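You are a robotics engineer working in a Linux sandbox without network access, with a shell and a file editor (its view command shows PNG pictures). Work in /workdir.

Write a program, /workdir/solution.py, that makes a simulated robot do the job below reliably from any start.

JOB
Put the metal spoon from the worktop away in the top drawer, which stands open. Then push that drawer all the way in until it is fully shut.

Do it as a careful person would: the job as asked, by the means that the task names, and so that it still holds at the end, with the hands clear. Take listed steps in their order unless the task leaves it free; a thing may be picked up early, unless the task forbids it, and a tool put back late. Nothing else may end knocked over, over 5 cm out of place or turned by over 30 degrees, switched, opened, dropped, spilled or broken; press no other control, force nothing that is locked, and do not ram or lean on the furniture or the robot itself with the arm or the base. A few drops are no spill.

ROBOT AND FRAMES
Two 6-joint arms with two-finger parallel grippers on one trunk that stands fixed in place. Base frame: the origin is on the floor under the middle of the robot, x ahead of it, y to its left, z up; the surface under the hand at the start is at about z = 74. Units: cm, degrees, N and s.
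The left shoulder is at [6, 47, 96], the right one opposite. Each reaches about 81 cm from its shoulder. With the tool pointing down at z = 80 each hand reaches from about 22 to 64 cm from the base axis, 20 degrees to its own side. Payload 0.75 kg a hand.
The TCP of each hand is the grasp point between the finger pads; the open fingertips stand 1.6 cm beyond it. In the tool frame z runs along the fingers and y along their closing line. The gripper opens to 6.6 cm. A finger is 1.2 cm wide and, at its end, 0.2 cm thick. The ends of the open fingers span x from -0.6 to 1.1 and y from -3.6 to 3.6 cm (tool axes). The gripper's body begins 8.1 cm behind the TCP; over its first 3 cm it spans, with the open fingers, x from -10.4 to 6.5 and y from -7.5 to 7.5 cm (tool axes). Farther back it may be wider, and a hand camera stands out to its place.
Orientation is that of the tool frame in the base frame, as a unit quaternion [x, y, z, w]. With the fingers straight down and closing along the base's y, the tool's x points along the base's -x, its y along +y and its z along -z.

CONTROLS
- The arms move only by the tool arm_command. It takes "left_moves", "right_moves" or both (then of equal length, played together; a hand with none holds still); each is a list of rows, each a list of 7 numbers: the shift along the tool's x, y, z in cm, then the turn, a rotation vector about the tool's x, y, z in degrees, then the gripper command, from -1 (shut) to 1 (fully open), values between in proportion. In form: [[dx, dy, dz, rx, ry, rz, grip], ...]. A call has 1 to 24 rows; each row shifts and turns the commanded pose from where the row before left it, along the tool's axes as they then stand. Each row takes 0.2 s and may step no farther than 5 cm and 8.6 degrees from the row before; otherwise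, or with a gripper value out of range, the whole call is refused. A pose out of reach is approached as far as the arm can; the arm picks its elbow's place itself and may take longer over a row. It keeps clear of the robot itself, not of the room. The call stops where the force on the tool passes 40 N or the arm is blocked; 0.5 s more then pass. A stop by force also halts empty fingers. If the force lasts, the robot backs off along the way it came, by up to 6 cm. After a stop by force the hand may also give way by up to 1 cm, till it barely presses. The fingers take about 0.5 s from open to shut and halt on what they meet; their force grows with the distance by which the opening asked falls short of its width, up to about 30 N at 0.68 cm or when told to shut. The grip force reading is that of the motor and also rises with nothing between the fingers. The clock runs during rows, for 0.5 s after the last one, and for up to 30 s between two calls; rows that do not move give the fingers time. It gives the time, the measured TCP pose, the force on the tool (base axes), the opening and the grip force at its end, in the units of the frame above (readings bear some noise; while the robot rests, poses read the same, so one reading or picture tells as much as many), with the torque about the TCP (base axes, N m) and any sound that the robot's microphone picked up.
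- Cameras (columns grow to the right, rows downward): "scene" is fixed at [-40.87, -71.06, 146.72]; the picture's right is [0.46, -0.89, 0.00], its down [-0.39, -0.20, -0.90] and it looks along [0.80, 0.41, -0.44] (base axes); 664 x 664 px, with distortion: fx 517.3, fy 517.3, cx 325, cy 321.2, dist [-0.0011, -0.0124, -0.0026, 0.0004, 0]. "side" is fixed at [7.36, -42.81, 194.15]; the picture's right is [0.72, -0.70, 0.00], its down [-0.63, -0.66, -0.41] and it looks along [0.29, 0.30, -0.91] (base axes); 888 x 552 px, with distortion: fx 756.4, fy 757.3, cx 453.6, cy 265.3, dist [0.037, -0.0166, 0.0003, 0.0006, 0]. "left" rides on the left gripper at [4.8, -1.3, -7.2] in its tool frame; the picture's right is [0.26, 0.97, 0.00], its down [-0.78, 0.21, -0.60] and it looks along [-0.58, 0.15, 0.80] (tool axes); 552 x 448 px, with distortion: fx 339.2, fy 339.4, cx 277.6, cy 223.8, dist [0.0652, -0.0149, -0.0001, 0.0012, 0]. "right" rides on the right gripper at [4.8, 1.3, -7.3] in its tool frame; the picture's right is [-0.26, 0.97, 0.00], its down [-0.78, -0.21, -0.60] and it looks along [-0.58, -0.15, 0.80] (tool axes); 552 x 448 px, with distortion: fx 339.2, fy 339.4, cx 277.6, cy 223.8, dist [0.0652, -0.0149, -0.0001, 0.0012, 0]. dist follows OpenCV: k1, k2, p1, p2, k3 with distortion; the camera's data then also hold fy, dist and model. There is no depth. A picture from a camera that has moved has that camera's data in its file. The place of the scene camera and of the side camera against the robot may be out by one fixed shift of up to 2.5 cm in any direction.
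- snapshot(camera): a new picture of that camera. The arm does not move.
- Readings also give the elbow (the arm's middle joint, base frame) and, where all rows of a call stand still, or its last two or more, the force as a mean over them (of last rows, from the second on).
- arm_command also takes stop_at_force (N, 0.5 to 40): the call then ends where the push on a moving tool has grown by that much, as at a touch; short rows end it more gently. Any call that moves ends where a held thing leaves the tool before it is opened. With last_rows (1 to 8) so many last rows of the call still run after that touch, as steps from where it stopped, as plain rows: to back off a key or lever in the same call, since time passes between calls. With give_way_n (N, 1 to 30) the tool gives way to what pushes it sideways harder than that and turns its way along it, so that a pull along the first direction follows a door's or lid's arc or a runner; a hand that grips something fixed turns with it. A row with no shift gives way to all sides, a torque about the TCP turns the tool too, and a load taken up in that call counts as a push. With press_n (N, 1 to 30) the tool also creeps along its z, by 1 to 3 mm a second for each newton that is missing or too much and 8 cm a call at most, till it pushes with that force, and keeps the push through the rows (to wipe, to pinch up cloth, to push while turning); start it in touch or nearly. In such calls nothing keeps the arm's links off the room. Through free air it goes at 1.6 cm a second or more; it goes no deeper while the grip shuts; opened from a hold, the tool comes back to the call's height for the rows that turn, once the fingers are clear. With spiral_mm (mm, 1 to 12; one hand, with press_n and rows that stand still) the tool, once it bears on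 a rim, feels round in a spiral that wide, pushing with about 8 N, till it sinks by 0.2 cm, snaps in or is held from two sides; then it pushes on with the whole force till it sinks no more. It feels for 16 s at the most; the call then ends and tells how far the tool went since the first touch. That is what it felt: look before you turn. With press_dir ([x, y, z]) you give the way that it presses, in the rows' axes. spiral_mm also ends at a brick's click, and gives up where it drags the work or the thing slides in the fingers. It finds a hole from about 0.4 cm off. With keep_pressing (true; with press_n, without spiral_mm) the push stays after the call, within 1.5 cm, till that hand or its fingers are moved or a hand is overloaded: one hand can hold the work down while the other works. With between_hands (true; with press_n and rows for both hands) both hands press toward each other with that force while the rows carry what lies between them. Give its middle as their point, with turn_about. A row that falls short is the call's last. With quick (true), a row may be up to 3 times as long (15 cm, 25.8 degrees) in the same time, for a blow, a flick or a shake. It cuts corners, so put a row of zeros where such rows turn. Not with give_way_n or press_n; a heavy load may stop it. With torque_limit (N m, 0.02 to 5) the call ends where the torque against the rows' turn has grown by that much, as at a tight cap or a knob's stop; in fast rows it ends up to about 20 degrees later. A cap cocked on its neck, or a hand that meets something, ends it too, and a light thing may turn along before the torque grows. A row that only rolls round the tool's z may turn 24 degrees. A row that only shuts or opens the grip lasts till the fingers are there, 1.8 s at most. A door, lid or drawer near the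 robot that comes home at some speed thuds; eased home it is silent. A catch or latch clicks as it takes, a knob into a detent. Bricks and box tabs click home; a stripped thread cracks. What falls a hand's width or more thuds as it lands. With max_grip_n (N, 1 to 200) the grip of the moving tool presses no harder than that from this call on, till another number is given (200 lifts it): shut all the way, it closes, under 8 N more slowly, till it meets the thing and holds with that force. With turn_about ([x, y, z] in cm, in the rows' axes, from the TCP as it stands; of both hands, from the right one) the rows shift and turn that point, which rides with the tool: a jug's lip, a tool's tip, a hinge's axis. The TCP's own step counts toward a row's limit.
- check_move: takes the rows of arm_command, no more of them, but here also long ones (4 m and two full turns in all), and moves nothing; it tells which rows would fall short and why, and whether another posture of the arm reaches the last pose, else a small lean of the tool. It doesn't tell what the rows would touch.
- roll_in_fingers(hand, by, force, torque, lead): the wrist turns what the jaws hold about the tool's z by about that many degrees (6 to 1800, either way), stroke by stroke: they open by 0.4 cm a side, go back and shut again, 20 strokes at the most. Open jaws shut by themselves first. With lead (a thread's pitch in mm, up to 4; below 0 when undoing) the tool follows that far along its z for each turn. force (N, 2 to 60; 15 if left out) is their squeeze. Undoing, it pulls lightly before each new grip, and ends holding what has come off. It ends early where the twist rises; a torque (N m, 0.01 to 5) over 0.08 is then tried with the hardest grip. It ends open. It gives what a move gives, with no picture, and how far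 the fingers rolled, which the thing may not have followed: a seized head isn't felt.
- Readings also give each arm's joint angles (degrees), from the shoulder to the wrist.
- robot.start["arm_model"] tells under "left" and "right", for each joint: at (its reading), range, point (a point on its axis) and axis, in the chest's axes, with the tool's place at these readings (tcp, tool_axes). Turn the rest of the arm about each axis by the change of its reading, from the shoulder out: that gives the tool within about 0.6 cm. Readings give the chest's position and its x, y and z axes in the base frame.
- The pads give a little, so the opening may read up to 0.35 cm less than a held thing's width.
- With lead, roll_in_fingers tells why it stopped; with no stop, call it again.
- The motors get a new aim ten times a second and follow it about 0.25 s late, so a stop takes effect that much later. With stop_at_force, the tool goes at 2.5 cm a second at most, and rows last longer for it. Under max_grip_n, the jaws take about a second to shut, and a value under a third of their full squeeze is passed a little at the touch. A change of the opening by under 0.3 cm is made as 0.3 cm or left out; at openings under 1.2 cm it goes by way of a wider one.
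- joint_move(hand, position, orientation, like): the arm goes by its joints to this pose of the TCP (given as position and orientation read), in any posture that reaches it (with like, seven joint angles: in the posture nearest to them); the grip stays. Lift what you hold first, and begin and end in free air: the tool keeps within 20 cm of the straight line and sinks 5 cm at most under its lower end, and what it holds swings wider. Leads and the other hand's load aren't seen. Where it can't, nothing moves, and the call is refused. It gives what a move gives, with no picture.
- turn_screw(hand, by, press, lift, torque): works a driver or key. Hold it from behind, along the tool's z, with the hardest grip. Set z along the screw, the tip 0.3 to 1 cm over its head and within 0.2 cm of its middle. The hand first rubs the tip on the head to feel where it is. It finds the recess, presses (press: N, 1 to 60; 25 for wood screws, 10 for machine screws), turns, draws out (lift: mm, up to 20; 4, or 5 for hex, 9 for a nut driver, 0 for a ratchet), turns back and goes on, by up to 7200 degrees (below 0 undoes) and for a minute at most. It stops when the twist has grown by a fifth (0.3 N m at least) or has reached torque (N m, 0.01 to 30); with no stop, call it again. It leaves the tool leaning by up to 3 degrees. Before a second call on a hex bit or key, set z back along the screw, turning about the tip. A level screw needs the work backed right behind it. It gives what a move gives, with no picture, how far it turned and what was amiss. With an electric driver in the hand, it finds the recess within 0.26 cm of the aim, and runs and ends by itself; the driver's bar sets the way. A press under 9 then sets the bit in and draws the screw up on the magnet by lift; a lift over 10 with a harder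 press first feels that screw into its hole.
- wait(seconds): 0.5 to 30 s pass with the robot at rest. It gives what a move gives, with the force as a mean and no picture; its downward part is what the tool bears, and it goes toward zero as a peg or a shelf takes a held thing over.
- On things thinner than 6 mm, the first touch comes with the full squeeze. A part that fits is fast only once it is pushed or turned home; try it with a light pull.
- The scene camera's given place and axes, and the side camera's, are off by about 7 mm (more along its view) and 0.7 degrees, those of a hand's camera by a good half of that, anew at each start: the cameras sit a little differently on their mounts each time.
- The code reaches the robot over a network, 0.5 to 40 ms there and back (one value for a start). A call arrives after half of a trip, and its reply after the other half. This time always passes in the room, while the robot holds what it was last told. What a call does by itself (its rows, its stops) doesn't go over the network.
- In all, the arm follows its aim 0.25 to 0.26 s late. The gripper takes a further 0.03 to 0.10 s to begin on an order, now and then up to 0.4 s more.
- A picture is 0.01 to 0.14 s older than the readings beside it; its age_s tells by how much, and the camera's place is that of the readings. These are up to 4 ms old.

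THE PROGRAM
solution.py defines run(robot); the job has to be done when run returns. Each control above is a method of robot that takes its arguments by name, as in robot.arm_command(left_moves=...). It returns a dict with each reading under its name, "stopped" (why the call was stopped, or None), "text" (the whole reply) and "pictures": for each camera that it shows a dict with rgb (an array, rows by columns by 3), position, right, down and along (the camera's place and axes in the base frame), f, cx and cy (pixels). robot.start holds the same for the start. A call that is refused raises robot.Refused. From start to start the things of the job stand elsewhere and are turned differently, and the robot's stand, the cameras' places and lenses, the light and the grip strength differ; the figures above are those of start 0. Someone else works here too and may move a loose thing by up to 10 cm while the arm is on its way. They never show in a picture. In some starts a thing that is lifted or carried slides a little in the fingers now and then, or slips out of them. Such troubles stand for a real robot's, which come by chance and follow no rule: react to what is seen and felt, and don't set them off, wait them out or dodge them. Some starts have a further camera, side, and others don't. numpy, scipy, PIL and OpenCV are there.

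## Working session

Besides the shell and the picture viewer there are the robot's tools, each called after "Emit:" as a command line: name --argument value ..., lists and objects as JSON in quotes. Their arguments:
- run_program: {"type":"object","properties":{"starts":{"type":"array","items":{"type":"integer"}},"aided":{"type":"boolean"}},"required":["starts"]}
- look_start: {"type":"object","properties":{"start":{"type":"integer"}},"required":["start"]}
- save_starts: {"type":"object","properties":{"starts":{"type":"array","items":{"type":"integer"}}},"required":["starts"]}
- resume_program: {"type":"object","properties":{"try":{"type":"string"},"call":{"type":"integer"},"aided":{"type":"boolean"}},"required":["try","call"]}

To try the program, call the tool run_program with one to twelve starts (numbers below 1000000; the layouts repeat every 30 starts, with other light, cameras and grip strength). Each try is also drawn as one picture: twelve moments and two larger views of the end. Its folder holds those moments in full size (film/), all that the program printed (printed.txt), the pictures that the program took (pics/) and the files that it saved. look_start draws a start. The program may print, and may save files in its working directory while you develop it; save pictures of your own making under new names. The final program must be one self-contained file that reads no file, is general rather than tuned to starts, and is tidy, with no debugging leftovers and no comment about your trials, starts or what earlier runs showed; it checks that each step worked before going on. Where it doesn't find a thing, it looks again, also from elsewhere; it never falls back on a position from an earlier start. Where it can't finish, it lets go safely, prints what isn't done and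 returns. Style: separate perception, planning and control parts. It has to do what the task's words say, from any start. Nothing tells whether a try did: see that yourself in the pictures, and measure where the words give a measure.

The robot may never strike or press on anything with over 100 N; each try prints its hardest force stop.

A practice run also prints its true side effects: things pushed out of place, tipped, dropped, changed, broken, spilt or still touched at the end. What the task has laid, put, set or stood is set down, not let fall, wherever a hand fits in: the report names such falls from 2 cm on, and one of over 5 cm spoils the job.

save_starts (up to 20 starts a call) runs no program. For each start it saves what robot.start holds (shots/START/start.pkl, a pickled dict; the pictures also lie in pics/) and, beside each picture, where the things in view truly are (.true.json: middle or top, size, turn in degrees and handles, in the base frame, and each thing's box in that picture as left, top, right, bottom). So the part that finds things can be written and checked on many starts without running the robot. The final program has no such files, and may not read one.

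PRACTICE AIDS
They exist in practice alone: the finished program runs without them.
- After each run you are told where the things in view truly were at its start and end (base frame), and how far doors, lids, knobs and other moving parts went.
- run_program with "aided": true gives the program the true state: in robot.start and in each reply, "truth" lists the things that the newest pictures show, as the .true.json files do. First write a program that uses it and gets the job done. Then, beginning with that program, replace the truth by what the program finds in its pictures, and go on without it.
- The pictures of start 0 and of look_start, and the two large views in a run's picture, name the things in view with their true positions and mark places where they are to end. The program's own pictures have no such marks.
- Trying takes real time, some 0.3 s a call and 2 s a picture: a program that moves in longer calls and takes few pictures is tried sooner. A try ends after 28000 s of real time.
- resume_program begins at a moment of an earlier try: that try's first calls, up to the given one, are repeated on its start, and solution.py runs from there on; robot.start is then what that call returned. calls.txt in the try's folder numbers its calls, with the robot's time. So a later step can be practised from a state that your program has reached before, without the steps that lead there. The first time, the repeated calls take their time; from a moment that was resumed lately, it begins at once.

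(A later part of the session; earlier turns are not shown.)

```bash
cd /workdir && cat src/60_control.py src/70_job.py
```

```text
# ------------------------------------------------------------------- control

FULL_WIDTH = 6.6
ROWS_PER_CALL = 24


class Arm:
    """Drives one arm from its measured pose; keeps its readings and what happened."""

    def __init__(self, robot, side):
        self.robot, self.side, self.readings = robot, side, robot.start
        chest = np.array(robot.start["chest position"])
        self.shoulder = chest + robot.start["arm_model"][side]["point"][1]
        self.opening = FULL_WIDTH
        self.heard, self.was_stopped = "", False

    def forget_events(self):
        self.heard, self.was_stopped = "", False

    @property
    def position(self):
        return np.array(self.readings[self.side + "_position"], float)

    @property
    def axes(self):
        return Rotation.from_quat(self.readings[self.side + "_orientation"]).as_matrix()

    @property
    def width(self):
        return self.readings[self.side + "_gripper_width"]

    @property
    def lowest_tip(self):
        _, across, along = self.axes[2]
        return self.position[2] + TIP_BEYOND * along - abs(across) * self.width / 2

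    @property
    def pose(self):
        """The heading is counted on from the arm's own, as the wrist rolls."""
        across, _, along = self.axes.T
        lean = level(bearing(along)) * np.degrees(np.arccos(min(1.0, -along[2])))
        ahead = Rotation.from_rotvec(np.cross(UP, lean), degrees=True).apply(-across)
        arm = bearing(self.position - WRIST_TO_TCP * along - self.shoulder)
        return Pose(self.position, arm + wrap(bearing(ahead) - arm), lean)

    def look(self, camera=None):
        name = camera or self.side
        return View(name, self.robot.snapshot(camera=name)["pictures"][name], self.readings)

    def _play(self, steps, **options):
        """True if all steps ran, False if the robot stopped them."""
        grip = 2 * self.opening / FULL_WIDTH - 1
        rows = [[*map(float, step), grip] for step in steps]
        for first in range(0, len(rows), ROWS_PER_CALL):
            moves = {self.side + "_moves": rows[first:first + ROWS_PER_CALL]}
            self.readings = self.robot.arm_command(**moves, **options)
            self.heard += self.readings["text"].partition("heard:")[2].partition("\n")[0]
            if self.readings["stopped"]:
                self.was_stopped = True
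                return False
        return True

    def move(self, *goals, step=3.0):
        """Go through the poses, by at most `step` a row."""
        path = [self.pose]
        for goal in goals:
            start = path[-1]
            turn = abs(goal.heading - start.heading) + np.linalg.norm(goal.lean - start.lean)
            count = 1 + int(max(np.linalg.norm(goal.position - start.position) / step, turn / 7))
            path += [Pose(*(a + (b - a) * (k + 1) / count for a, b in zip(start, goal)))
                     for k in range(count)]
        return self._play([
            [*(b.position - a.position) @ a.axes(),
             *Rotation.from_matrix(a.axes().T @ b.axes()).as_rotvec(degrees=True)]
            for a, b in zip(path, path[1:])])

    def set_opening(self, opening):
        """A stop halts the fingers too, so they are then told again."""
        self.opening = opening
        for _ in range(3):
            if self._play(np.zeros((3, 6))):
                break

    def stroke(self, shift, direction, force):
        """Shift the hand while it presses along the direction."""
        steps = [[*shift @ self.axes / 8, 0, 0, 0]] * 8
        self._play(steps, press_n=force, press_dir=(direction @ self.axes).tolist())

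    def press(self, direction, force, limit, least_gain=0.12):
        """Creep along the direction. True once the hand is held up, False after `limit`."""
        start = self.position
        for _ in range(20):
            before = self.position
            self.stroke(np.zeros(3), direction, force)
            if (self.position - before) @ direction < least_gain:
                return True
            if (self.position - start) @ direction > limit:
                break
        return False

    def ease(self):
        """Take the push off the fingertips."""
        self._play([[0, 0, -0.4, 0, 0, 0]])


# ----------------------------------------------------------------------- job

APPROACH = ((17.0, 8.0), (10.0, 4.0), (5.6, 0.0))  # standoff from the handle, setback
SLANTS = (0, 0, 15, -15) * 2  # of the looks on the way down, attempt by attempt
GRASP_OPENINGS = (4.3, 2.8, 2.2)
RELEASE_OPENING, EMPTY_WIDTH = 3.0, 0.06
FLATTENING_STROKES = (-2, -2, -2, 5, 3)
LIKENESS_FIXED, LIKENESS_FAR, LIKENESS_NEAR = 0.47, 0.45, 0.36
PUSH_FORCES = (6, 12, 20)


class Unfinished(Exception):
    """A step cannot be done."""


class Job:
    def __init__(self, robot):
        self.start = robot.start
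        self.arm, self.idle_arm = Arm(robot, "right"), Arm(robot, "left")
        self.plan = Planner(self.arm.shoulder)
        self.unit, self.fixed_views = None, []
        self.has_spoon = False
        self.to_do = ["put the spoon in the top drawer", "shut the top drawer"]

    def do(self):
        self.locate_unit()
        for step in (self.put_spoon_away, self.shut_drawer):
            step()
            self.to_do.pop(0)

    def give_up(self):
        """Set down what the hand holds, and take the hand clear."""
        if self.has_spoon:
            self.set_down(self.spot_below()[2])
        self.rise()

    # Getting about

    def rise(self):
        """Go straight up till the hand is clear of the worktop and all that is low on it."""
        if self.arm.position[2] < CLEAR_Z - 2:
            self.arm.move(self.plan.above(self.arm.pose), step=1.5)

    def travel(self, goal, opening=FULL_WIDTH):
        """Take the empty hand to the goal, over the top of things."""
        way = [self.plan.above(goal, goal.lean), goal] if goal.position[2] < CLEAR_Z else [goal]
        for _ in range(3):
            self.rise()
            self.arm.opening = opening
            if self.arm.move(*way):
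                return
        raise Unfinished("the arm is blocked")

    def carry(self, *goals, step):
        """Take the spoon through the poses. False if it is lost on the way."""
        for _ in range(3):
            arrived = self.arm.move(*goals, step=step)
            if not self.check_grip():
                return False
            if arrived:
                return True
        raise Unfinished("the arm is blocked")

    # Finding things

    def locate_unit(self):
        """Draw the idle arm in, then look from ever more places till one fit stands out."""
        pictures = self.start["pictures"]
        fixed = [name for name in pictures if name not in HANDS]
        views = [View(name, pictures[name], self.start) for name in pictures if name in HANDS]
        self.idle_arm.move(Planner(self.idle_arm.shoulder).drawn_in(-45, 25, 16))
        views.append(self.idle_arm.look())
        for direction in (45, 15, 70, 30, 0):
            self.travel(self.plan.drawn_in(direction, 34, 23))
            views.append(self.arm.look())
            fit = find_unit(views + [self.arm.look(name) for name in fixed])
            if fit.support > 500 and fit.rival < 0.92 * fit.support:
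                self.unit = fit.unit
                self.fixed_views = [view for view in fit.views if not view.on_hand]
                return
        raise Unfinished("the open drawer was not found")

    def sightings(self, last_spot=None):
        """The outcome of one look after another: at the last place first, then all round."""
        middle = self.unit.to_base(18, -22, WORKTOP_Z)
        for swing in (0, -35, 35):
            if last_spot is not None:
                yield self.look_at(last_spot, swing)
            for known in self.fixed_views:
                view = self.arm.look(known.name).placed(known.position, known.axes)
                yield find_spoon(view, self.unit, middle, 34, LIKENESS_FIXED)
            for spot in self.plan.search_spots(self.unit):
                yield self.look_at(spot, swing)

    def look_at(self, spot, swing=0):
        self.travel(self.plan.looking_at(spot, swing))
        return find_spoon(self.arm.look(), self.unit, spot, 28, LIKENESS_FAR)

    def look_again(self, spoon):
        """A fresh sighting from where the hand is now."""
        near = self.arm.position[2] - spoon.middle[2] < 8
        reach, least = (14, LIKENESS_NEAR) if near else (22, LIKENESS_FAR)
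        return find_spoon(self.arm.look(), self.unit, spoon.middle, reach, least, spoon)

    def spot_below(self):
        place = self.arm.position
        over_drawer = self.unit.to_local(place)[0] < 0 and self.unit.in_drawer(place)
        return at_height(place, BOX_FLOOR_Z if over_drawer else WORKTOP_Z)

    # The spoon

    def check_grip(self):
        """A handle that has rolled flat shows no width, so a loss takes a stop or a thud too."""
        arm = self.arm
        if arm.width < EMPTY_WIDTH and (arm.was_stopped or "thud" in arm.heard):
            self.has_spoon = False
        return self.has_spoon

    def put_spoon_away(self):
        """Done once the spoon is seen in the drawer. One that fell in is laid again."""
        looks, laid = self.sightings(), False
        for attempt, slant in enumerate(SLANTS, 1):
            spoon = next(filter(None, looks), None)
            if spoon is None:
                raise Unfinished("the spoon was not found")
            in_drawer = spoon.middle[2] == BOX_FLOOR_Z
            can_retake = attempt < len(SLANTS) and self.plan.fits_in_drawer(self.unit, spoon)
            if in_drawer and (laid or not can_retake):
                if not laid:
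                    print("Not done: set the spoon down (it fell in and could not be taken again).")
                return
            if self.pick_up(spoon, slant):
                laid = self.lay_in_drawer(in_drawer)
                looks = self.sightings(self.spot_below())
            else:
                looks = itertools.chain([self.look_at(spoon.middle)], looks)
        raise Unfinished("the spoon could not be brought to the drawer")

    def approach(self, spoon, slant):
        """Come down in stages, looking at each; begin again if the spoon has moved."""
        arm, last = self.arm, len(APPROACH) - 1
        stage, corrections = 0, 0
        for _ in range(12):
            goal = self.plan.over_handle(spoon, *APPROACH[stage], slant if stage < last else 0)
            if stage == 0:
                self.travel(goal)
            elif not arm.move(self.plan.same_roll(goal, arm.pose), step=1.5):
                return None
            expected, spoon = spoon, self.look_again(spoon)
            if spoon is None:
                return None
            if spoon.distance(expected) > (4 if stage else 7):
                stage = 0
            elif stage < last:
                stage += 1
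            elif corrections == 3 or (grip_error(arm.pose, spoon) < [0.6, 0.6, 20]).all():
                return spoon
            else:
                corrections += 1
        return None

    def touch_down(self, surface_z):
        """Stand the fingertips on the surface, on both sides of the handle.

        Held up by a close neighbour, they ease it aside a little and go in again, narrower.
        """
        arm, hover = self.arm, self.arm.pose
        for opening in GRASP_OPENINGS:
            arm.set_opening(opening)
            arm.press(arm.axes[:, 2], 5, 7)
            if arm.lowest_tip < surface_z + 0.7:
                return True
            arm.ease()
            arm.set_opening(opening + 2)
            arm.move(hover._replace(position=hover.behind(1)), step=1.5)
        return False

    def pick_up(self, spoon, slant):
        """True once the spoon is held by its handle, clear of the worktop."""
        arm = self.arm
        spoon = self.approach(spoon, slant)
        if spoon is None or not self.touch_down(spoon.middle[2]):
            return False
        seen = self.look_again(spoon)
        if seen and seen.score >= LIKENESS_FAR:  # else a finger may be hiding the bowl
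            spoon = seen
        if (grip_error(arm.pose, spoon) > [2.8, 1.4, 28]).any():
            return False
        arm.ease()
        arm.set_opening(0)
        if not EMPTY_WIDTH <= arm.width <= 2 * max(HANDLE_HALF):
            arm.set_opening(RELEASE_OPENING)
            return False
        self.has_spoon = True
        arm.forget_events()
        return self.carry(self.plan.above(arm.pose), step=1.5)

    def lay_in_drawer(self, from_drawer):
        """True if the spoon stayed in the fingers until it lay on the drawer's floor."""
        plan, unit = self.plan, self.unit
        way = [] if from_drawer else [plan.before_edge(unit)]
        return (self.carry(*way, plan.over_drawer(unit, CLEAR_Z - 1), step=2.0)
                and self.carry(plan.over_drawer(unit, BOX_FLOOR_Z + SPOON_HALF + 1), step=1.5)
                and self.set_down(BOX_FLOOR_Z))

    def set_down(self, surface_z):
        """Lower the spoon till it bears, draw it out flat if it hangs aslant, and let go.

        False if it left the fingers, or had to be let go, before it lay flat.
        """
        arm, flat_z = self.arm, surface_z + TIP_BEYOND + 1.0
        for length in FLATTENING_STROKES:
            arm.press(-UP, 5, 25, least_gain=0.9)
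            if arm.position[2] < flat_z or not self.check_grip():
                break
            arm.stroke(length * level(arm.pose.heading), -UP, 8)
        arm.press(-UP, 6, 10)
        laid = self.check_grip() and arm.position[2] < flat_z
        arm.ease()
        arm.set_opening(RELEASE_OPENING)
        self.has_spoon = False
        return laid

    # The drawer

    def shut_drawer(self):
        """Push the front with shut fingers, then draw back from under the worktop."""
        arm, plan, unit = self.arm, self.plan, self.unit
        way = plan.closing(unit)
        self.travel(way[0], 0)
        arm.forget_events()
        arm.move(*way[1:], step=1.0)
        shut = any(self.ease_home(force) for force in PUSH_FORCES)
        arm.move(plan.pushing(unit, unit.to_local(arm.position)[0] - 11), step=2.0)
        arm.move(plan.resting(unit))
        if not shut:
            raise Unfinished("the drawer did not go home")

    def ease_home(self, force):
        """Shut: the front stops at its place, and has latched or withstands the hardest push."""
        held_up = self.arm.press(level(self.unit.heading), force, 14)
        short = HOME_U - self.unit.to_local(self.arm.position)[0]
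        return held_up and short < 3 and ("click" in self.arm.heard or force == PUSH_FORCES[-1])


def run(robot):
    job = Job(robot)
    try:
        job.do()
    except (Unfinished, robot.Refused) as trouble:
        print(f"Not done: {' and '.join(job.to_do)} ({trouble}).")
        with contextlib.suppress(robot.Refused):
            job.give_up()
    else:
        print("The spoon lies in the top drawer, and the drawer is shut.")
```

```bash
cd /workdir && ls runs/030_start9018 runs/030_start9018/pics | head -100; cat runs/030_start9018/printed.txt; cut -c1-220 runs/030_start9018/calls.txt | head -100
```

```text
runs/030_start9018:
calls.txt
film
film.png
pics
printed.txt
solution.py

runs/030_start9018/pics:
000_left.json
000_left.png
000_right.json
000_right.png
000_scene.json
000_scene.png
000_side.json
000_side.png
002_left.json
002_left.png
004_right.json
004_right.png
005_scene.json
005_scene.png
006_side.json
006_side.png
007_scene.json
007_scene.png
010_right.json
010_right.png
012_right.json
012_right.png
014_right.json
014_right.png
017_right.json
017_right.png
024_right.json
024_right.png
054_right.json
054_right.png
057_right.json
057_right.png
060_right.json
060_right.png
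063_right.json
063_right.png
066_right.json
066_right.png
069_right.json
069_right.png
072_right.json
072_right.png
075_right.json
075_right.png
078_right.json
078_right.png
081_right.json
081_right.png
084_right.json
084_right.png
087_right.json
087_right.png
090_right.json
090_right.png
Not done: set the spoon down (it fell in and could not be taken again).
The spoon lies in the top drawer, and the drawer is shut.
1 2.6 s arm_command
2 2.6 s snapshot
3 4.6 s arm_command
4 4.6 s snapshot
5 4.6 s snapshot
6 4.7 s snapshot
7 6.2 s snapshot
8 12.0 s arm_command
9 12.0 s snapshot
10 14.4 s arm_command
11 14.4 s snapshot
12 16.8 s arm_command
13 16.8 s snapshot
14 18.5 s arm_command
15 18.6 s snapshot
16 20.5 s arm_command
17 22.6 s arm_command
18 24.8 s arm_command
19 26.9 s arm_command
20 29.0 s arm_command
21 29.0 s snapshot
22 30.7 s arm_command
23 32.0 s arm_command
24 33.8 s arm_command
25 39.1 s arm_command
26 41.6 s arm_command
27 43.9 s arm_command
28 46.1 s arm_command
29 48.2 s arm_command
30 50.3 s arm_command
31 52.4 s arm_command
32 54.5 s arm_command
33 56.6 s arm_command
34 58.8 s arm_command
35 60.9 s arm_command
36 63.0 s arm_command
37 65.1 s arm_command
38 67.2 s arm_command
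39 69.4 s arm_command
40 70.1 s arm_command
41 71.4 s arm_command
42 74.1 s arm_command
43 75.7 s arm_command
44 75.8 s snapshot
45 77.8 s arm_command
46 77.8 s snapshot
47 79.6 s arm_command
48 80.7 s arm_command
49 80.7 s snapshot
50 83.3 s arm_command
51 83.3 s snapshot
52 85.3 s arm_command
53 86.6 s arm_command
54 86.6 s snapshot
55 89.1 s arm_command
56 89.1 s snapshot
57 91.1 s arm_command
58 92.2 s arm_command
59 92.2 s snapshot
60 94.2 s arm_command
61 94.2 s snapshot
62 96.0 s arm_command
63 97.2 s arm_command
64 97.2 s snapshot
65 99.4 s arm_command
66 99.4 s snapshot
67 101.2 s arm_command
68 102.3 s arm_command
69 102.3 s snapshot
70 105.1 s arm_command
71 105.1 s snapshot
72 107.1 s arm_command
73 108.4 s arm_command
74 108.4 s snapshot
75 112.7 s arm_command
76 118.0 s arm_command
77 120.7 s arm_command
78 122.8 s arm_command
79 125.0 s arm_command
80 127.1 s arm_command
81 129.2 s arm_command
82 131.3 s arm_command
83 133.4 s arm_command
84 135.5 s arm_command
85 137.7 s arm_command
86 139.8 s arm_command
87 141.5 s arm_command
88 145.8 s arm_command
```

```bash
cd /workdir && mkdir -p v && python - <<'E'
from PIL import Image
n=['017','024','054','057','060','090']
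ims=[Image.open(f'runs/030_start9018/pics/{k}_right.png').convert('RGB') for k in n]
W,H=ims[0].size
o=Image.new('RGB',(W*3,H*2))
for i,m in enumerate(ims):o.paste(m,((i%3)*W,(i//3)*H))
o.save('v/a.png')
E
ls runs/030_start9018/film; cat src/10_geometry.py src/40_spoon.py; cat dev/x_resume.py; cat build.sh
```

```text
00_0s.png
01_6s.png
02_19s.png
03_39s.png
04_52s.png
05_65s.png
06_78s.png
07_89s.png
08_99s.png
09_121s.png
10_136s.png
11_146s.png
# ------------------------------------------------------------------ geometry

UP = np.array([0.0, 0.0, 1.0])

# The sink unit in its own frame: u runs inward from the worktop's front edge,
# v to the left from the top drawer's middle, z up from the floor.
WORKTOP_Z, WORKTOP_UNDER_Z, WORKTOP_END_V, WORKTOP_DEPTH = 91.0, 88.1, 30.3, 56.0
SINK_U, SINK_V = 9.2, -40.6
FRONT_U, FRONT_BACK_U, FRONT_HALF = 3.7, 5.5, 27.5
FRONT_TOP_Z, FRONT_FOOT_Z = 87.9, 73.6
BOX_U, BOX_HALF, BOX_OUTER_HALF = 6.9, 23.0, 24.5
BOX_TOP_Z, BOX_FLOOR_Z = 85.0, 76.8
BAR_U, BAR_HALF, TOP_BAR_Z, SECOND_BAR_Z = 0.3, 9.0, 80.5, 65.9
FULL_TRAVEL = 47.5

# The spoon in its own frame: x runs from its middle toward the bowl.
SPOON_HALF = 9.45
BOWL_X, BOWL_AXES, BOWL_RIM_Z = 6.3, (3.15, 1.95), 1.35
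HANDLE_X = (-9.45, -7.5, -5.0, -2.6, 0.0, 3.3)
HANDLE_HALF = (0.55, 0.57, 0.52, 0.4, 0.3, 0.22)
HANDLE_Z = (0.35, 0.15, 0.25, 0.65, 1.1, 1.4)
HANDLE_MIDDLE_Z = 1.1

# One finger as a wedge in the tool frame, with y measured from its pad.
TIP_BEYOND = 1.6
FINGER = np.array([[x, y, z] for z, half, thick in ((TIP_BEYOND, 0.6, 0.2), (-5.0, 2.3, 3.6))
                   for x in (-half, half) for y in (0, thick)])


def level(heading):
    """Level unit vector(s) at the given heading(s)."""
    angle = np.radians(heading)
    return np.stack([np.cos(angle), np.sin(angle), np.zeros_like(angle)], -1)


def bearing(vector):
    return np.degrees(np.arctan2(vector[1], vector[0]))


def wrap(angle, period=360):
    return (angle + period / 2) % period - period / 2


def level_axes(heading):
    """Rows: ahead, left and up at the given heading."""
    return np.array([level(heading), level(heading + 90), UP])


def normalised(vectors):
    return vectors / np.linalg.norm(vectors, axis=-1, keepdims=True)


def at_height(point, z):
    return np.array([point[0], point[1], z])


class Unit(NamedTuple):
    """Where the sink unit stands, and how far its top drawer is out."""
    origin: np.ndarray
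    heading: float
    opening: float

    def to_base(self, u, v, z):
        return self.origin + np.array([u, v, z]) @ level_axes(self.heading)

    def to_local(self, points):
        return np.moveaxis((points - self.origin) @ level_axes(self.heading).T, -1, 0)

    def on_worktop(self, points):
        u, v, _ = self.to_local(points)
        clear_of_sink = (v > SINK_V - 5) | (u < SINK_U + 4)
        return (u > -4) & (u < WORKTOP_DEPTH) & (v < WORKTOP_END_V) & clear_of_sink

    def in_drawer(self, points):
        u, v, _ = self.to_local(points)
        return (u > BOX_U - self.opening - 3) & (u < 8) & (np.abs(v) < BOX_HALF + 2)


class Spoon(NamedTuple):
    """A sighting: the middle on the surface below, the way to the bowl."""
    middle: np.ndarray
    heading: float
    score: float

    def point(self, x):
        return self.middle + x * level(self.heading)

    def distance(self, other):
        """How far the farther end lies from the same end of the other."""
        ends = (-SPOON_HALF, SPOON_HALF)
        return max(np.linalg.norm(self.point(x) - other.point(x)) for x in ends)


# ----------------------------------------------------- perception: the spoon

DIRECTIONS = 12


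def spoon_outline():
    """Rows of [x, y, z, facing]: three arcs of the bowl, two sides of the handle."""
    turn = np.radians(np.linspace(-150, 150, 27))
    bowl = np.column_stack([
        BOWL_X + BOWL_AXES[0] * np.cos(turn), BOWL_AXES[1] * np.sin(turn),
        np.full_like(turn, BOWL_RIM_Z),
        np.degrees(np.arctan2(BOWL_AXES[0] * np.sin(turn), BOWL_AXES[1] * np.cos(turn)))])
    x = np.linspace(HANDLE_X[0] + 0.6, HANDLE_X[-1] - 0.4, 18)
    half, z = np.interp(x, HANDLE_X, HANDLE_HALF), np.interp(x, HANDLE_X, HANDLE_Z)
    sides = [np.column_stack([x, side * half, z, np.full_like(x, 90 * side)]) for side in (1, -1)]
    return np.vstack([bowl, *sides]), np.repeat(np.eye(5), [9, 9, 9, len(x), len(x)], axis=0)


OUTLINE, OUTLINE_PARTS = spoon_outline()
BESIDE = OUTLINE + 1.3 * np.pad(level(OUTLINE[:, 3]), ((0, 0), (0, 1)))
BEYOND = np.array([[end * (SPOON_HALF + gap), y, 0.5, 90] for end in (-1, 1)
                   for gap in (1.5, 2.5, 3.5) for y in (-0.6, 0, 0.6)])


def edge_strength(rgb, seen):
    """How sharp an edge runs through each pixel, 0 to 1, and the way it faces."""
    tone = np.log(rgb + 30)
    hue = cv2.GaussianBlur(tone - tone.mean(2, keepdims=True), (0, 0), 2.0)
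    cast = np.median(hue[seen > 0], axis=0) if seen.any() else 0
    coloured = cv2.dilate((np.linalg.norm(hue - cast, axis=2) > 0.14).astype(np.uint8), disc(2))
    shade = cv2.GaussianBlur(tone.mean(2), (0, 0), 0.7)
    dx, dy = (cv2.Sobel(shade, cv2.CV_32F, *order) / 8 for order in ((1, 0), (0, 1)))
    energy = dx ** 2 + dy ** 2
    return energy / (energy + 0.017 ** 2) * seen * (1 - coloured), np.arctan2(dy, dx)


class EdgeMap:
    """A view laid flat just above a level surface: its colourless edges, by direction.

    Spoon poses on it are rows of [x, y, heading, lift, pitch, roll]. Lift and pitch
    take up errors in the camera's pose; the lift runs along the line of sight.
    """

    def __init__(self, view, centre, reach):
        self.eye, self.surface_z = view.position, centre[2]
        self.corner = centre + [-reach, -reach, HANDLE_MIDDLE_Z]
        self.scale = np.clip(0.7 * view.focal[0] / (self.eye[2] - centre[2]), 8, 24)
        steps = np.arange(0, 2 * reach, 1 / self.scale)
        self.grid = self.corner + np.stack(np.broadcast_arrays(steps, steps[:, None], 0.0), -1)
        pixels = view.project(self.grid).astype(np.float32)
        rgb = cv2.remap(cv2.GaussianBlur(view.rgb.astype(np.float32), (0, 0), 0.6),
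                        pixels, None, cv2.INTER_LINEAR, None, cv2.BORDER_REPLICATE)
        seen = cv2.remap(view.unhidden.astype(np.uint8), pixels, None, cv2.INTER_NEAREST)
        self.seen = cv2.erode(seen, disc(2), borderValue=0).astype(np.float32)
        self.strength, facing = edge_strength(rgb, self.seen)
        layers = [self.strength * np.cos(facing - k * np.pi / DIRECTIONS) ** 8
                  for k in range(DIRECTIONS)]
        self.tight, self.loose = (np.array([self.blurred(self.widened(layer, play), play * 0.6)
                                            for layer in layers]) for play in (0.12, 0.35))

    def blurred(self, layer, width):
        return cv2.GaussianBlur(layer, (0, 0), width * self.scale)

    def widened(self, layer, width):
        return cv2.dilate(layer, disc(round(width * self.scale)))

    def flattened(self, poses, points):
        """Where on the map the camera sees these points of a spoon at each pose."""
        x, y, heading, lift, pitch, roll = poses.T[..., None]
        cos, sin = np.cos(np.radians(heading)), np.sin(np.radians(heading))
        along, across, up = points.T[:3]
        across, up = across - np.radians(roll) * up, up + np.radians(roll) * across
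        drop = self.eye[2] - self.corner[2]
        nearer = 1 - lift / drop
        rays = np.stack([(x - self.eye[0]) * nearer + cos * along - sin * across,
                         (y - self.eye[1]) * nearer + sin * along + cos * across], -1)
        depth = self.eye[2] - (self.surface_z + up + lift + np.radians(pitch) * along)
        return self.eye[:2] + rays * (drop / np.maximum(depth, 1))[..., None]

    def sample(self, layers, poses, points):
        cells = np.rint((self.flattened(poses, points) - self.corner[:2]) * self.scale)
        column, row = np.clip(cells, 0, len(self.seen) - 1).astype(int).transpose(2, 0, 1)
        layer = np.rint((poses[:, 2:3] + points[:, 3]) * DIRECTIONS / 180).astype(int) % DIRECTIONS
        return layers[layer, row, column], self.seen[row, column]

    def likeness(self, layers, poses):
        """Up to 1: edges all round the outline, and none beside or beyond it."""
        on, seen = self.sample(layers, poses, OUTLINE)
        beside, beyond = (edges + 0.45 * (1 - known) for edges, known in
                          (self.sample(self.tight, poses, points) for points in (BESIDE, BEYOND)))
        parts = ((on - 0.7 * beside) * seen) @ OUTLINE_PARTS
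        parts /= np.maximum(seen @ OUTLINE_PARTS, 0.6 * OUTLINE_PARTS.sum(0))
        score = 0.7 * parts.mean(1) + 0.3 * parts.min(1) - 0.3 * beyond.mean(1)
        usual = [0.15 + 0.035 * (self.eye[2] - self.surface_z), 4, 15]
        return score - 0.01 * ((poses[:, 3:] / usual) ** 2).sum(1)


def bowl_seeds(edge_map, allowed):
    """Poses, in every heading, that put the bowl where the map is busy."""
    stride = round(0.75 * edge_map.scale)
    busy = edge_map.blurred(edge_map.strength, 1.2)[::stride, ::stride]
    busy = busy - cv2.GaussianBlur(busy, (0, 0), 4)
    places = edge_map.grid[::stride, ::stride]
    keep = allowed(places) & (busy > 0.03)
    places = places[keep][np.argsort(-busy[keep])[:400]]
    headings = np.arange(0, 360, 4.0)
    middles = (places[:, None] - BOWL_X * level(headings)).reshape(-1, 3)
    poses = np.zeros((len(middles), 6))
    poses[:, :2], poses[:, 2] = middles[:, :2], np.tile(headings, len(places))
    return poses[allowed(middles)]


def polish(edge_map, pose):
    """Climb to the best pose nearby, by trials that narrow round the best ones."""
    random = np.random.default_rng(0)
    spread = np.diag([0.5, 0.5, 3.0, 0.6, 3.5, 10.0]) ** 2
    for _ in range(10):
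        trials = np.vstack([pose, random.multivariate_normal(pose, spread, 300)])
        scores = edge_map.likeness(edge_map.tight, trials)
        order = np.argsort(-scores)
        pose, spread = trials[order[0]], 0.35 * spread + 0.65 * np.cov(trials[order[:25]].T)
    return Spoon(np.array([*pose[:2], edge_map.surface_z]), pose[2], scores[order[0]])


def find_spoon(view, unit, spot, reach, least, expected=None):
    """The best likeness of the spoon on the surface round `spot`, if at least `least`.

    Between likenesses that are nearly as good, the one at the expected place wins.
    """
    allowed = unit.on_worktop if spot[2] == WORKTOP_Z else unit.in_drawer
    edge_map = EdgeMap(view, spot, reach)
    seeds = bowl_seeds(edge_map, allowed)
    scores = edge_map.likeness(edge_map.loose, seeds)
    found = []
    while len(seeds) and len(found) < 6:
        seed = seeds[np.argmax(scores)]
        found.append(polish(edge_map, seed))
        gaps = seeds - seed
        others = (np.hypot(gaps[:, 0], gaps[:, 1]) > 1.0) | (np.abs(wrap(gaps[:, 2])) > 20)
        seeds, scores = seeds[others], scores[others]
    if expected:
        found.append(polish(edge_map, np.array([*expected.middle[:2], expected.heading, 0, 0, 0])))

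    def merit(spoon):
        return spoon.score - (0.03 * min(spoon.distance(expected), 4) if expected else 0)

    return max((spoon for spoon in found if spoon.score >= least), key=merit, default=None)



# ---- dev: fill in what a resumed start lacks
_init=_Robot.__init__
def _init2(s,r):
    old=_pk.load(open('/workdir/shots/17/start.pkl','rb'))
    r.start={**old,**r.start,'pictures':old['pictures']}; _init(s,r)
_Robot.__init__=_init2
#!/bin/sh
cd /workdir; cat src/*.py > solution.py; [ "$1" = final ] || cat dev/wrap.py $2 >> solution.py; python -m py_compile solution.py && wc -l solution.py
```

View /workdir/v/a.png

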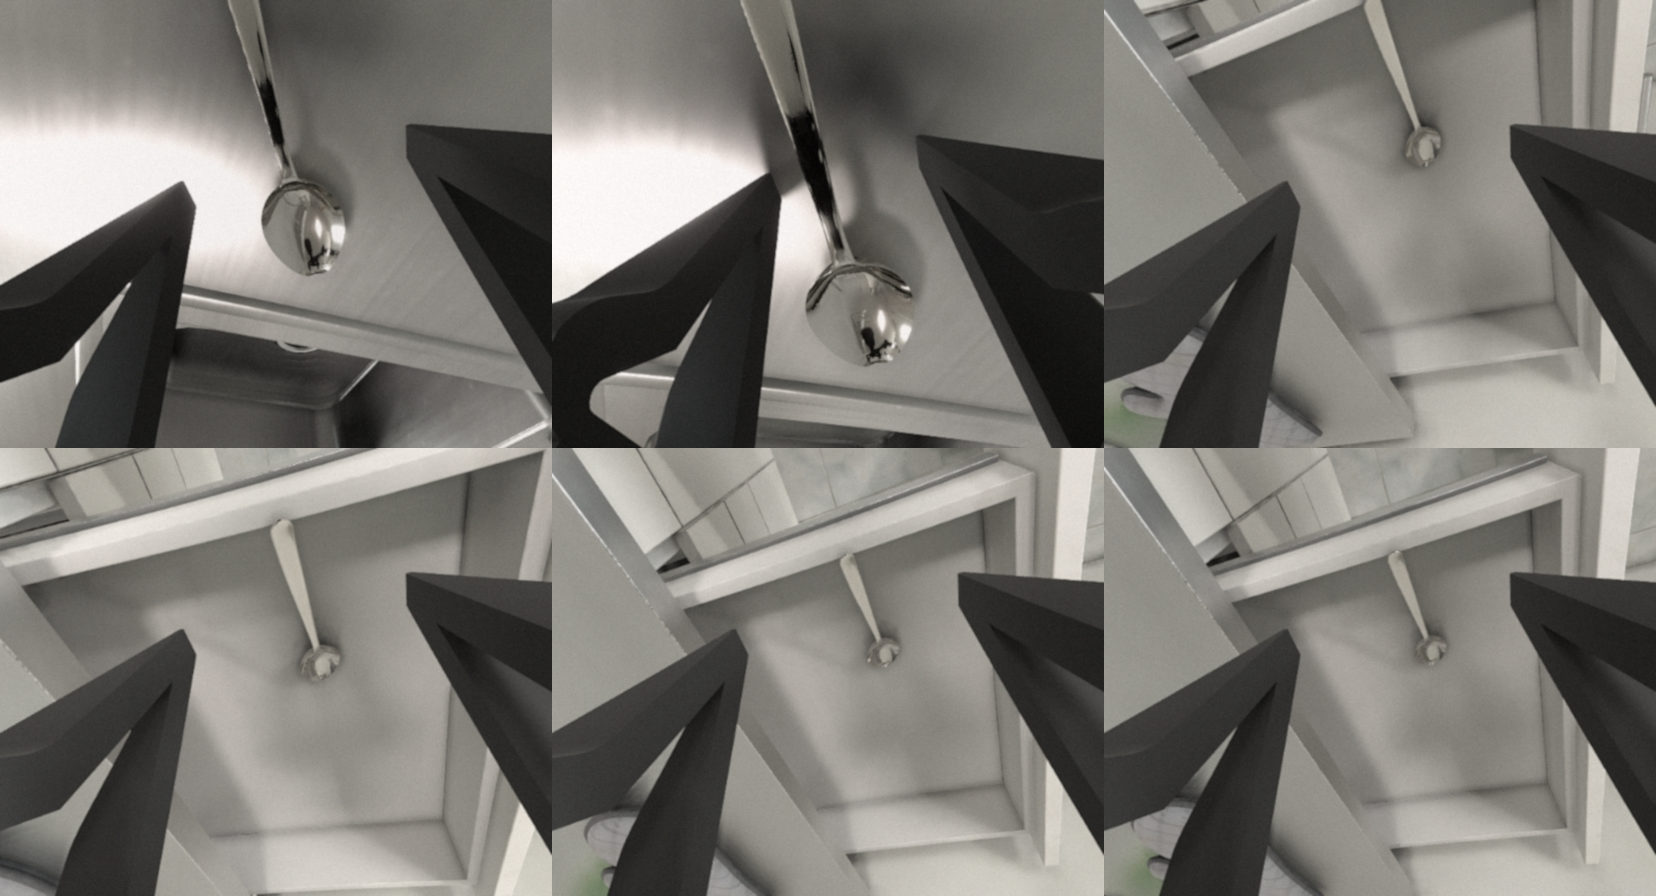

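View /workdir/runs/030_start9018/film.png

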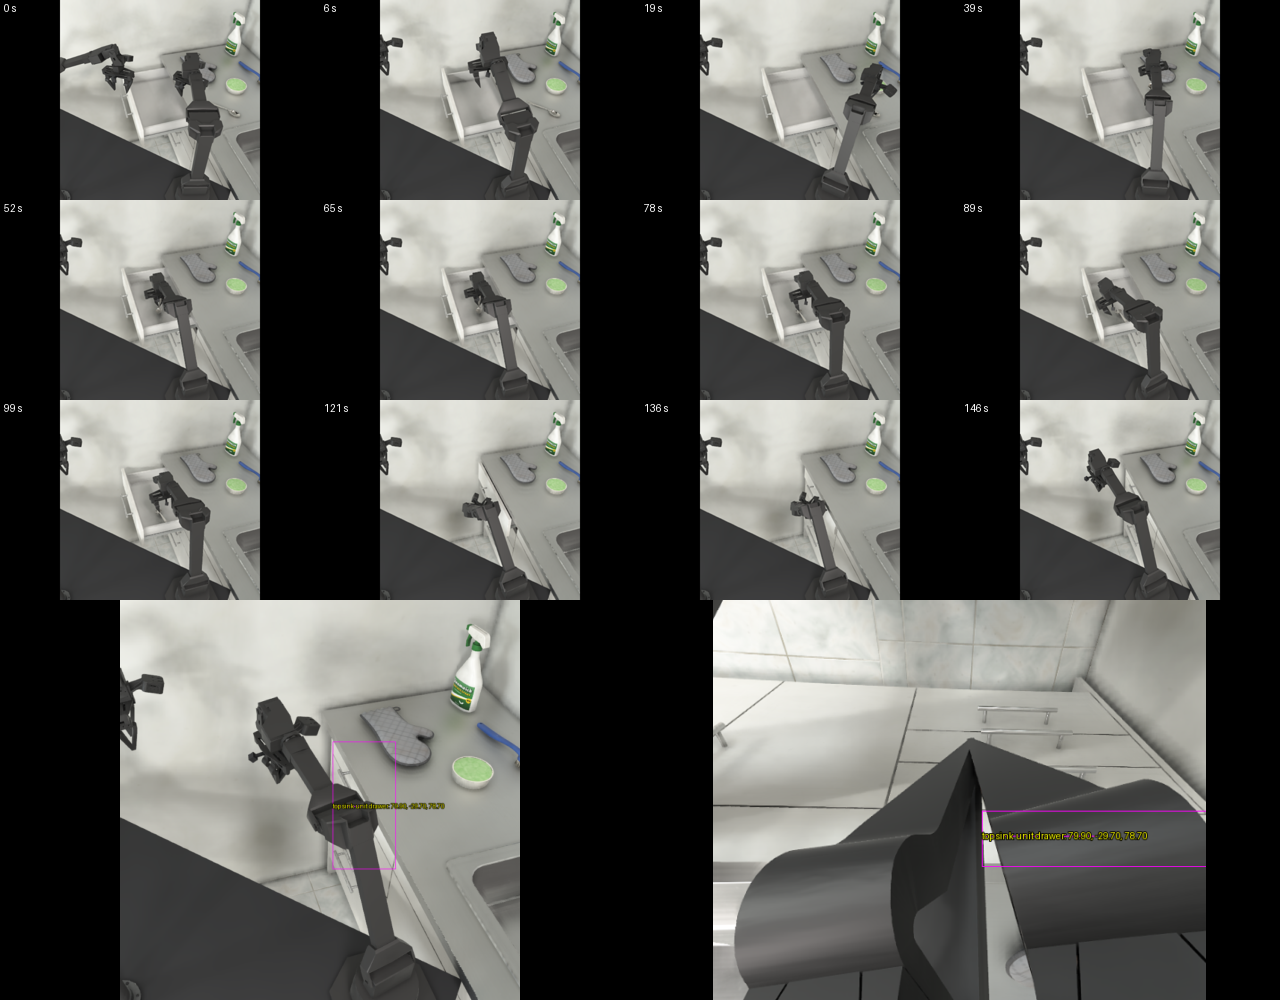

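```bash
cd /workdir && cp solution.py dev/final_8db6.py && rm -rf dev/src_031 && cp -r src dev/src_031 && cat dev/wrap.py && ./build.sh
```

```text
# ---- dev logging
import pickle as _pk, sys as _sys, time as _time
np.set_printoptions(precision=2, suppress=True, linewidth=220)
_f=open('trace.txt','w'); _log=[]; _T={}
def _pr(*a): print(*a,file=_f,flush=True)
def _where():
    f=_sys._getframe(2); n=[]
    while f:
        if isinstance(f.f_locals.get('self'),(Job,Arm)) and f.f_code.co_name not in('_play','do','look','stroke','<genexpr>'): n.append(f.f_code.co_name)
        f=f.f_back
    return '.'.join(n[::-1][-3:] if len(n)>3 else n[::-1]).replace('put_spoon_away.','')
class _Robot:
    def __init__(s,r): s.r=r; s.start={k:v for k,v in r.start.items() if k!='truth'}; s.Refused=r.Refused; s.last=r.start; s.see(r.start); s.keep('start',r.start['pictures'])
    def see(s,r):
        for t in r.get('truth',[]) or []: _T[t['name']]=t
    def keep(s,tag,P):
        P={c:{**p,'rgb':cv2.imencode('.png',p['rgb'])[1]} for c,p in P.items()}
        _log.append(('snap '+tag,{**{a:b for a,b in s.last.items() if a!='pictures'},'truth':list(_T.values())},P))
    def arm_command(s,**kw):
        l=s.last=s.r.arm_command(**kw); s.see(l); k='right_' if 'right_moves' in kw else 'left_'
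        R=Rotation.from_quat(l[k+'orientation']).as_matrix(); d=_T.get('top sink unit drawer',{}); sp=_T.get('spoon',{})
        _pr(f"{_where():28s} t={l['clock']:.1f} p={l[k+'position']} h={bearing(-R[:,0]):.0f} ln={np.degrees(np.arccos(min(1,-R[2,2]))):.0f} F={np.round(l[k+'force'])} w={l[k+'gripper_width']} q7={l[k+'joint angles'][6]:.0f}",*([f"dr={d.get('now')} sp={sp.get('centre')},{sp.get('yaw')},{sp.get('tilt')} tub={_T.get('tub of dish soap paste',{}).get('centre')}"] if _T else []),'STOP '+l['stopped'] if l['stopped'] else '',*[x for x in l['text'].split('\n') if ':' not in x or not x.startswith(('left','right','chest','clock'))])
        return {k:v for k,v in l.items() if k!='truth'}
    def snapshot(s,camera):
        r=s.r.snapshot(camera=camera); s.see(r); s.keep(_where().split('.')[-1],r['pictures']); return {k:v for k,v in r.items() if k!='truth'}
    def __getattr__(s,k): return getattr(s.r,k)
def _traced(name,fmt):
    g=globals()[name]
    def h(*a,**k):
        r=g(*a,**k); _pr(f'    [{len(_log)-1}]',name,fmt(r,a)); return r
    globals()[name]=h
_traced('find_spoon',lambda r,a:r and f'{r.middle} {wrap(r.heading):.0f} score={r.score:.2f}')
_traced('find_unit',lambda r,a:f'{r.unit.origin} {r.unit.heading:.1f} {r.unit.opening} support={r.support:.0f} ratio={r.rival/r.support:.2f}')
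_run=run
def run(robot):
    try: _run(_Robot(robot))
    finally: _pk.dump(_log,open('log.pkl','wb'))
1016 solution.py
```

Emit:
run_program --starts '[9018]' --aided true

```text
start 9018: the program ran to its end; ended at 106 s after 54 calls; force stops 0; side effects: none; picture: runs/032_start9018/film.png
truly, at the start (base frame, cm): spoon middle [54.2, -43.9, 91.9], turned -102.0 degrees; top sink unit drawer inside top [61.9, -11.8, 76.8], turned -135.0 degrees; top sink unit drawer middle [57.2, -7.1, 78.7], slid to 32.0 (shut 0.0, open 47.5); tub of dish soap paste middle [73.5, -45.2, 92.7], turned -135.0 degrees
truly, at the end (base frame, cm): spoon middle [67.5, -34.9, 77.7], turned 66.0 degrees; top sink unit drawer middle [79.9, -29.7, 78.7], slid to -0.0 (shut 0.0, open 47.5)
truly, parts that move: top sink unit drawer slides from 0 (shut) to 475 (open) mm: 320 at the start, 0 to 325.2 on the way, -0 at the end; second sink unit drawer slides from 0 (shut) to 475 (open) mm: 0 at the start, 0 to 0 on the way, 0 at the end; third sink unit drawer slides from 0 (shut) to 475 (open) mm: 0 at the start, 0 to 0 on the way, 0 at the end
The spoon lies in the top drawer, and the drawer is shut.
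```

```bash
cd /workdir && cut -c1-260 runs/032_start9018/trace.txt | sed -n 10,70p; cat runs/030_start9018/pics/057_right.json
```

```text
    [8] find_spoon [ 54.73 -44.08  91.  ] -99 score=0.64
pick_up.approach.move        t=18.7 p=[54.47, -45.04, 97.7] h=-99 ln=0 F=[23.  2.  4.] w=6.6 q7=101 dr=32.0 sp=[54.2, -43.9, 91.9],-102.0,0 tub=[73.5, -45.2, 92.7] 
    [9] find_spoon [ 54.63 -44.39  91.  ] -99 score=0.67
pick_up.touch_down.set_opening t=20.7 p=[54.44, -45.1, 97.76] h=-99 ln=0 F=[ 6.  0. -4.] w=4.29 q7=101 dr=32.0 sp=[54.2, -43.9, 91.9],-102.0,0 tub=[73.5, -45.2, 92.7] 
pick_up.touch_down.press     t=22.8 p=[54.48, -45.1, 96.14] h=-99 ln=1 F=[14.  1.  5.] w=4.29 q7=101 dr=32.0 sp=[54.2, -43.9, 91.9],-102.0,0 tub=[73.5, -45.2, 92.7] 
pick_up.touch_down.press     t=24.9 p=[54.56, -45.11, 94.58] h=-99 ln=2 F=[ 5. -0.  6.] w=4.29 q7=101 dr=32.0 sp=[54.2, -43.9, 91.9],-102.0,0 tub=[73.5, -45.2, 92.7] 
pick_up.touch_down.press     t=27.1 p=[54.64, -45.12, 92.7] h=-99 ln=2 F=[11.  0. 18.] w=4.37 q7=101 dr=32.0 sp=[54.2, -43.9, 91.9],-102.0,0 tub=[73.5, -45.2, 92.7] 
pick_up.touch_down.press     t=29.2 p=[54.62, -45.12, 92.71] h=-99 ln=2 F=[ 4.  0. 13.] w=4.34 q7=101 dr=32.0 sp=[54.2, -43.9, 91.9],-102.0,0 tub=[73.5, -45.2, 92.7] 
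    [10] find_spoon [ 54.58 -44.51  91.  ] -99 score=0.57
pick_up.ease                 t=31.0 p=[54.61, -45.12, 92.71] h=-99 ln=2 F=[6. 0. 9.] w=4.32 q7=101 dr=32.0 sp=[54.2, -43.9, 91.9],-102.0,0 tub=[73.5, -45.2, 92.7] 
pick_up.set_opening          t=32.3 p=[54.45, -45.1, 92.64] h=-99 ln=2 F=[-1.  0.  6.] w=0.34 q7=101 dr=32.0 sp=[54.6, -44.0, 91.9],-103.0,11 tub=[73.5, -45.2, 92.7] 
pick_up.carry.move           t=34.0 p=[54.48, -45.23, 99.36] h=-99 ln=1 F=[-14.  -2.  -8.] w=0.39 q7=101 dr=32.0 sp=[54.7, -44.2, 99.3],-97.0,49 tub=[73.5, -45.2, 92.7] 
lay_in_drawer.carry.move     t=39.4 p=[58.77, -23.67, 101.1] h=46 ln=15 F=[12.  5.  7.] w=0.36 q7=-21 dr=32.0 sp=[58.0, -24.1, 100.8],40.0,36 tub=[73.5, -45.2, 92.7] 
lay_in_drawer.carry.move     t=41.9 p=[47.14, -9.44, 99.89] h=45 ln=8 F=[-21. -21.  -9.] w=0.36 q7=-2 dr=32.0 sp=[46.4, -9.9, 99.6],43.0,43 tub=[73.5, -45.2, 92.7] 
lay_in_drawer.carry.move     t=44.2 p=[46.88, -8.9, 87.65] h=45 ln=0 F=[-1.  0.  4.] w=0.36 q7=-2 dr=32.0 sp=[46.1, -9.5, 87.5],45.0,52 tub=[73.5, -45.2, 92.7] 
lay_in_drawer.set_down.press t=46.3 p=[46.95, -8.83, 85.33] h=45 ln=0 F=[4. 5. 6.] w=0.36 q7=-2 dr=32.0 sp=[46.2, -9.4, 85.1],45.0,51 tub=[73.5, -45.2, 92.7] 
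lay_in_drawer.set_down.press t=48.4 p=[47.06, -8.72, 83.79] h=45 ln=1 F=[5. 6. 8.] w=0.36 q7=-2 dr=32.0 sp=[46.3, -9.3, 83.6],45.0,50 tub=[73.5, -45.2, 92.7] 
lay_in_drawer.set_down.press t=50.5 p=[47.05, -8.77, 83.7] h=45 ln=1 F=[0. 1. 8.] w=0.36 q7=-2 dr=32.0 sp=[46.3, -9.3, 83.5],45.0,49 tub=[73.5, -45.2, 92.7] 
lay_in_drawer.set_down       t=52.7 p=[45.45, -10.42, 79.86] h=45 ln=1 F=[18. 17. -1.] w=0.0 q7=-2 dr=32.0 sp=[44.5, -10.8, 79.6],52.0,96 tub=[73.5, -45.2, 92.7] 
lay_in_drawer.set_down.press t=54.8 p=[45.81, -10.13, 79.45] h=45 ln=1 F=[ 3.  3. 10.] w=0.0 q7=-2 dr=32.0 sp=[44.9, -10.5, 79.1],53.0,96 tub=[73.5, -45.2, 92.7] 
lay_in_drawer.set_down       t=56.9 p=[44.79, -11.1, 78.59] h=45 ln=2 F=[16. 17. 11.] w=0.0 q7=-3 dr=32.0 sp=[43.8, -11.5, 78.2],53.0,93 tub=[73.5, -45.2, 92.7] 
lay_in_drawer.set_down.press t=59.0 p=[44.77, -11.13, 78.59] h=45 ln=2 F=[17. 16. 10.] w=0.0 q7=-3 dr=32.0 sp=[43.8, -11.5, 78.2],53.0,93 tub=[73.5, -45.2, 92.7] 
lay_in_drawer.set_down.press t=61.1 p=[44.74, -11.15, 78.59] h=45 ln=2 F=[17. 15. 10.] w=0.0 q7=-3 dr=32.0 sp=[43.8, -11.5, 78.2],53.0,93 tub=[73.5, -45.2, 92.7] 
lay_in_drawer.set_down.ease  t=61.9 p=[44.69, -11.18, 78.6] h=45 ln=2 F=[9. 8. 8.] w=0.0 q7=-3 dr=32.0 sp=[43.7, -11.6, 78.2],53.0,93 tub=[73.5, -45.2, 92.7] 
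lay_in_drawer.set_down.set_opening t=63.2 p=[45.08, -11.75, 78.62] h=45 ln=1 F=[15. 11.  9.] w=2.96 q7=-3 dr=32.52 sp=[44.3, -11.8, 77.7],66.0,17 tub=[73.5, -45.2, 92.7] 
travel.rise.move             t=66.7 p=[44.46, -11.8, 97.62] h=45 ln=2 F=[-4. -2. -9.] w=2.99 q7=-3 dr=32.52 sp=[44.3, -11.8, 77.7],66.0,17 tub=[73.5, -45.2, 92.7] 
look_at.travel.move          t=68.2 p=[36.32, -19.34, 104.73] h=43 ln=1 F=[13. 12.  6.] w=6.6 q7=-0 dr=32.52 sp=[44.3, -11.8, 77.7],66.0,17 tub=[73.5, -45.2, 92.7] 
    [11] find_spoon [ 42.75 -10.    76.8 ] 67 score=0.71
shut_drawer.travel.move      t=72.5 p=[26.83, 1.31, 83.77] h=45 ln=26 F=[0. 4. 5.] w=0.0 q7=35 dr=32.52 sp=[44.3, -11.8, 77.7],66.0,17 tub=[73.5, -45.2, 92.7] 
shut_drawer.move             t=77.8 p=[41.8, -13.62, 82.03] h=46 ln=48 F=[1. 6. 1.] w=0.0 q7=35 dr=16.44 sp=[55.7, -23.1, 77.7],66.0,17 tub=[73.5, -45.2, 92.7] 
shut_drawer.move             t=80.6 p=[49.05, -20.89, 82.05] h=45 ln=64 F=[1. 7. 2.] w=0.0 q7=40 dr=6.11 sp=[63.0, -30.5, 77.7],66.0,17 tub=[73.5, -45.2, 92.7] 
shut_drawer.ease_home.press  t=82.7 p=[49.56, -21.38, 82.01] h=45 ln=64 F=[-1.  9.  3.] w=0.0 q7=40 dr=5.43 sp=[63.5, -30.9, 77.7],66.0,17 tub=[73.5, -45.2, 92.7] 
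shut_drawer.ease_home.press  t=84.8 p=[49.99, -21.82, 82.02] h=45 ln=64 F=[-1.  8.  3.] w=0.0 q7=40 dr=4.8 sp=[63.9, -31.4, 77.7],66.0,17 tub=[73.5, -45.2, 92.7] 
shut_drawer.ease_home.press  t=86.9 p=[50.42, -22.25, 82.01] h=45 ln=65 F=[-1.  8.  2.] w=0.0 q7=40 dr=4.18 sp=[64.4, -31.8, 77.7],66.0,17 tub=[73.5, -45.2, 92.7] 
shut_drawer.ease_home.press  t=89.1 p=[50.93, -22.76, 81.97] h=45 ln=64 F=[-0.  8.  1.] w=0.0 q7=40 dr=3.47 sp=[64.9, -32.3, 77.7],66.0,17 tub=[73.5, -45.2, 92.7] 
shut_drawer.ease_home.press  t=91.2 p=[51.25, -23.06, 81.92] h=45 ln=65 F=[ 1. 11.  1.] w=0.0 q7=40 dr=3.04 sp=[65.2, -32.6, 77.7],66.0,17 tub=[73.5, -45.2, 92.7] 
shut_drawer.ease_home.press  t=93.3 p=[51.61, -23.41, 81.92] h=45 ln=65 F=[-2.  8.  3.] w=0.0 q7=39 dr=2.52 sp=[65.6, -33.0, 77.7],66.0,17 tub=[73.5, -45.2, 92.7] 
shut_drawer.ease_home.press  t=95.4 p=[52.0, -23.83, 81.85] h=45 ln=65 F=[ 3. 10.  0.] w=0.0 q7=39 dr=1.96 sp=[65.9, -33.4, 77.7],66.0,17 tub=[73.5, -45.2, 92.7] 
shut_drawer.ease_home.press  t=97.5 p=[53.23, -25.35, 81.81] h=44 ln=64 F=[2. 4. 1.] w=0.0 q7=39 dr=0.0 sp=[67.5, -34.9, 77.7],66.0,17 tub=[73.5, -45.2, 92.7]  heard: click
shut_drawer.ease_home.press  t=99.7 p=[53.33, -25.3, 81.73] h=45 ln=64 F=[-3.  7.  2.] w=0.0 q7=39 dr=-0.0 sp=[67.5, -34.9, 77.7],66.0,17 tub=[73.5, -45.2, 92.7] 
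shut_drawer.move             t=101.5 p=[45.74, -19.13, 80.91] h=45 ln=61 F=[-1. -5. -8.] w=0.0 q7=40 dr=-0.0 sp=[67.5, -34.9, 77.7],66.0,17 tub=[73.5, -45.2, 92.7] 
shut_drawer.move             t=105.8 p=[33.3, -5.8, 105.26] h=-25 ln=1 F=[ -6.  -8. -10.] w=0.0 q7=82 dr=-0.0 sp=[67.5, -34.9, 77.7],66.0,17 tub=[73.5, -45.2, 92.7] 
{"position": [32.47, -21.61, 103.43], "right": [-0.5485, 0.8361, 0.0039], "down": [0.6628, 0.4319, 0.6118], "along": [0.5098, 0.3381, -0.7911], "f": 339.2, "cx": 277.6, "cy": 223.8, "fy": 339.4, "dist": [0.0652, -0.0149, -0.0001, 0.0012, 0], "model": "radial", "age_s": 0.019}
```

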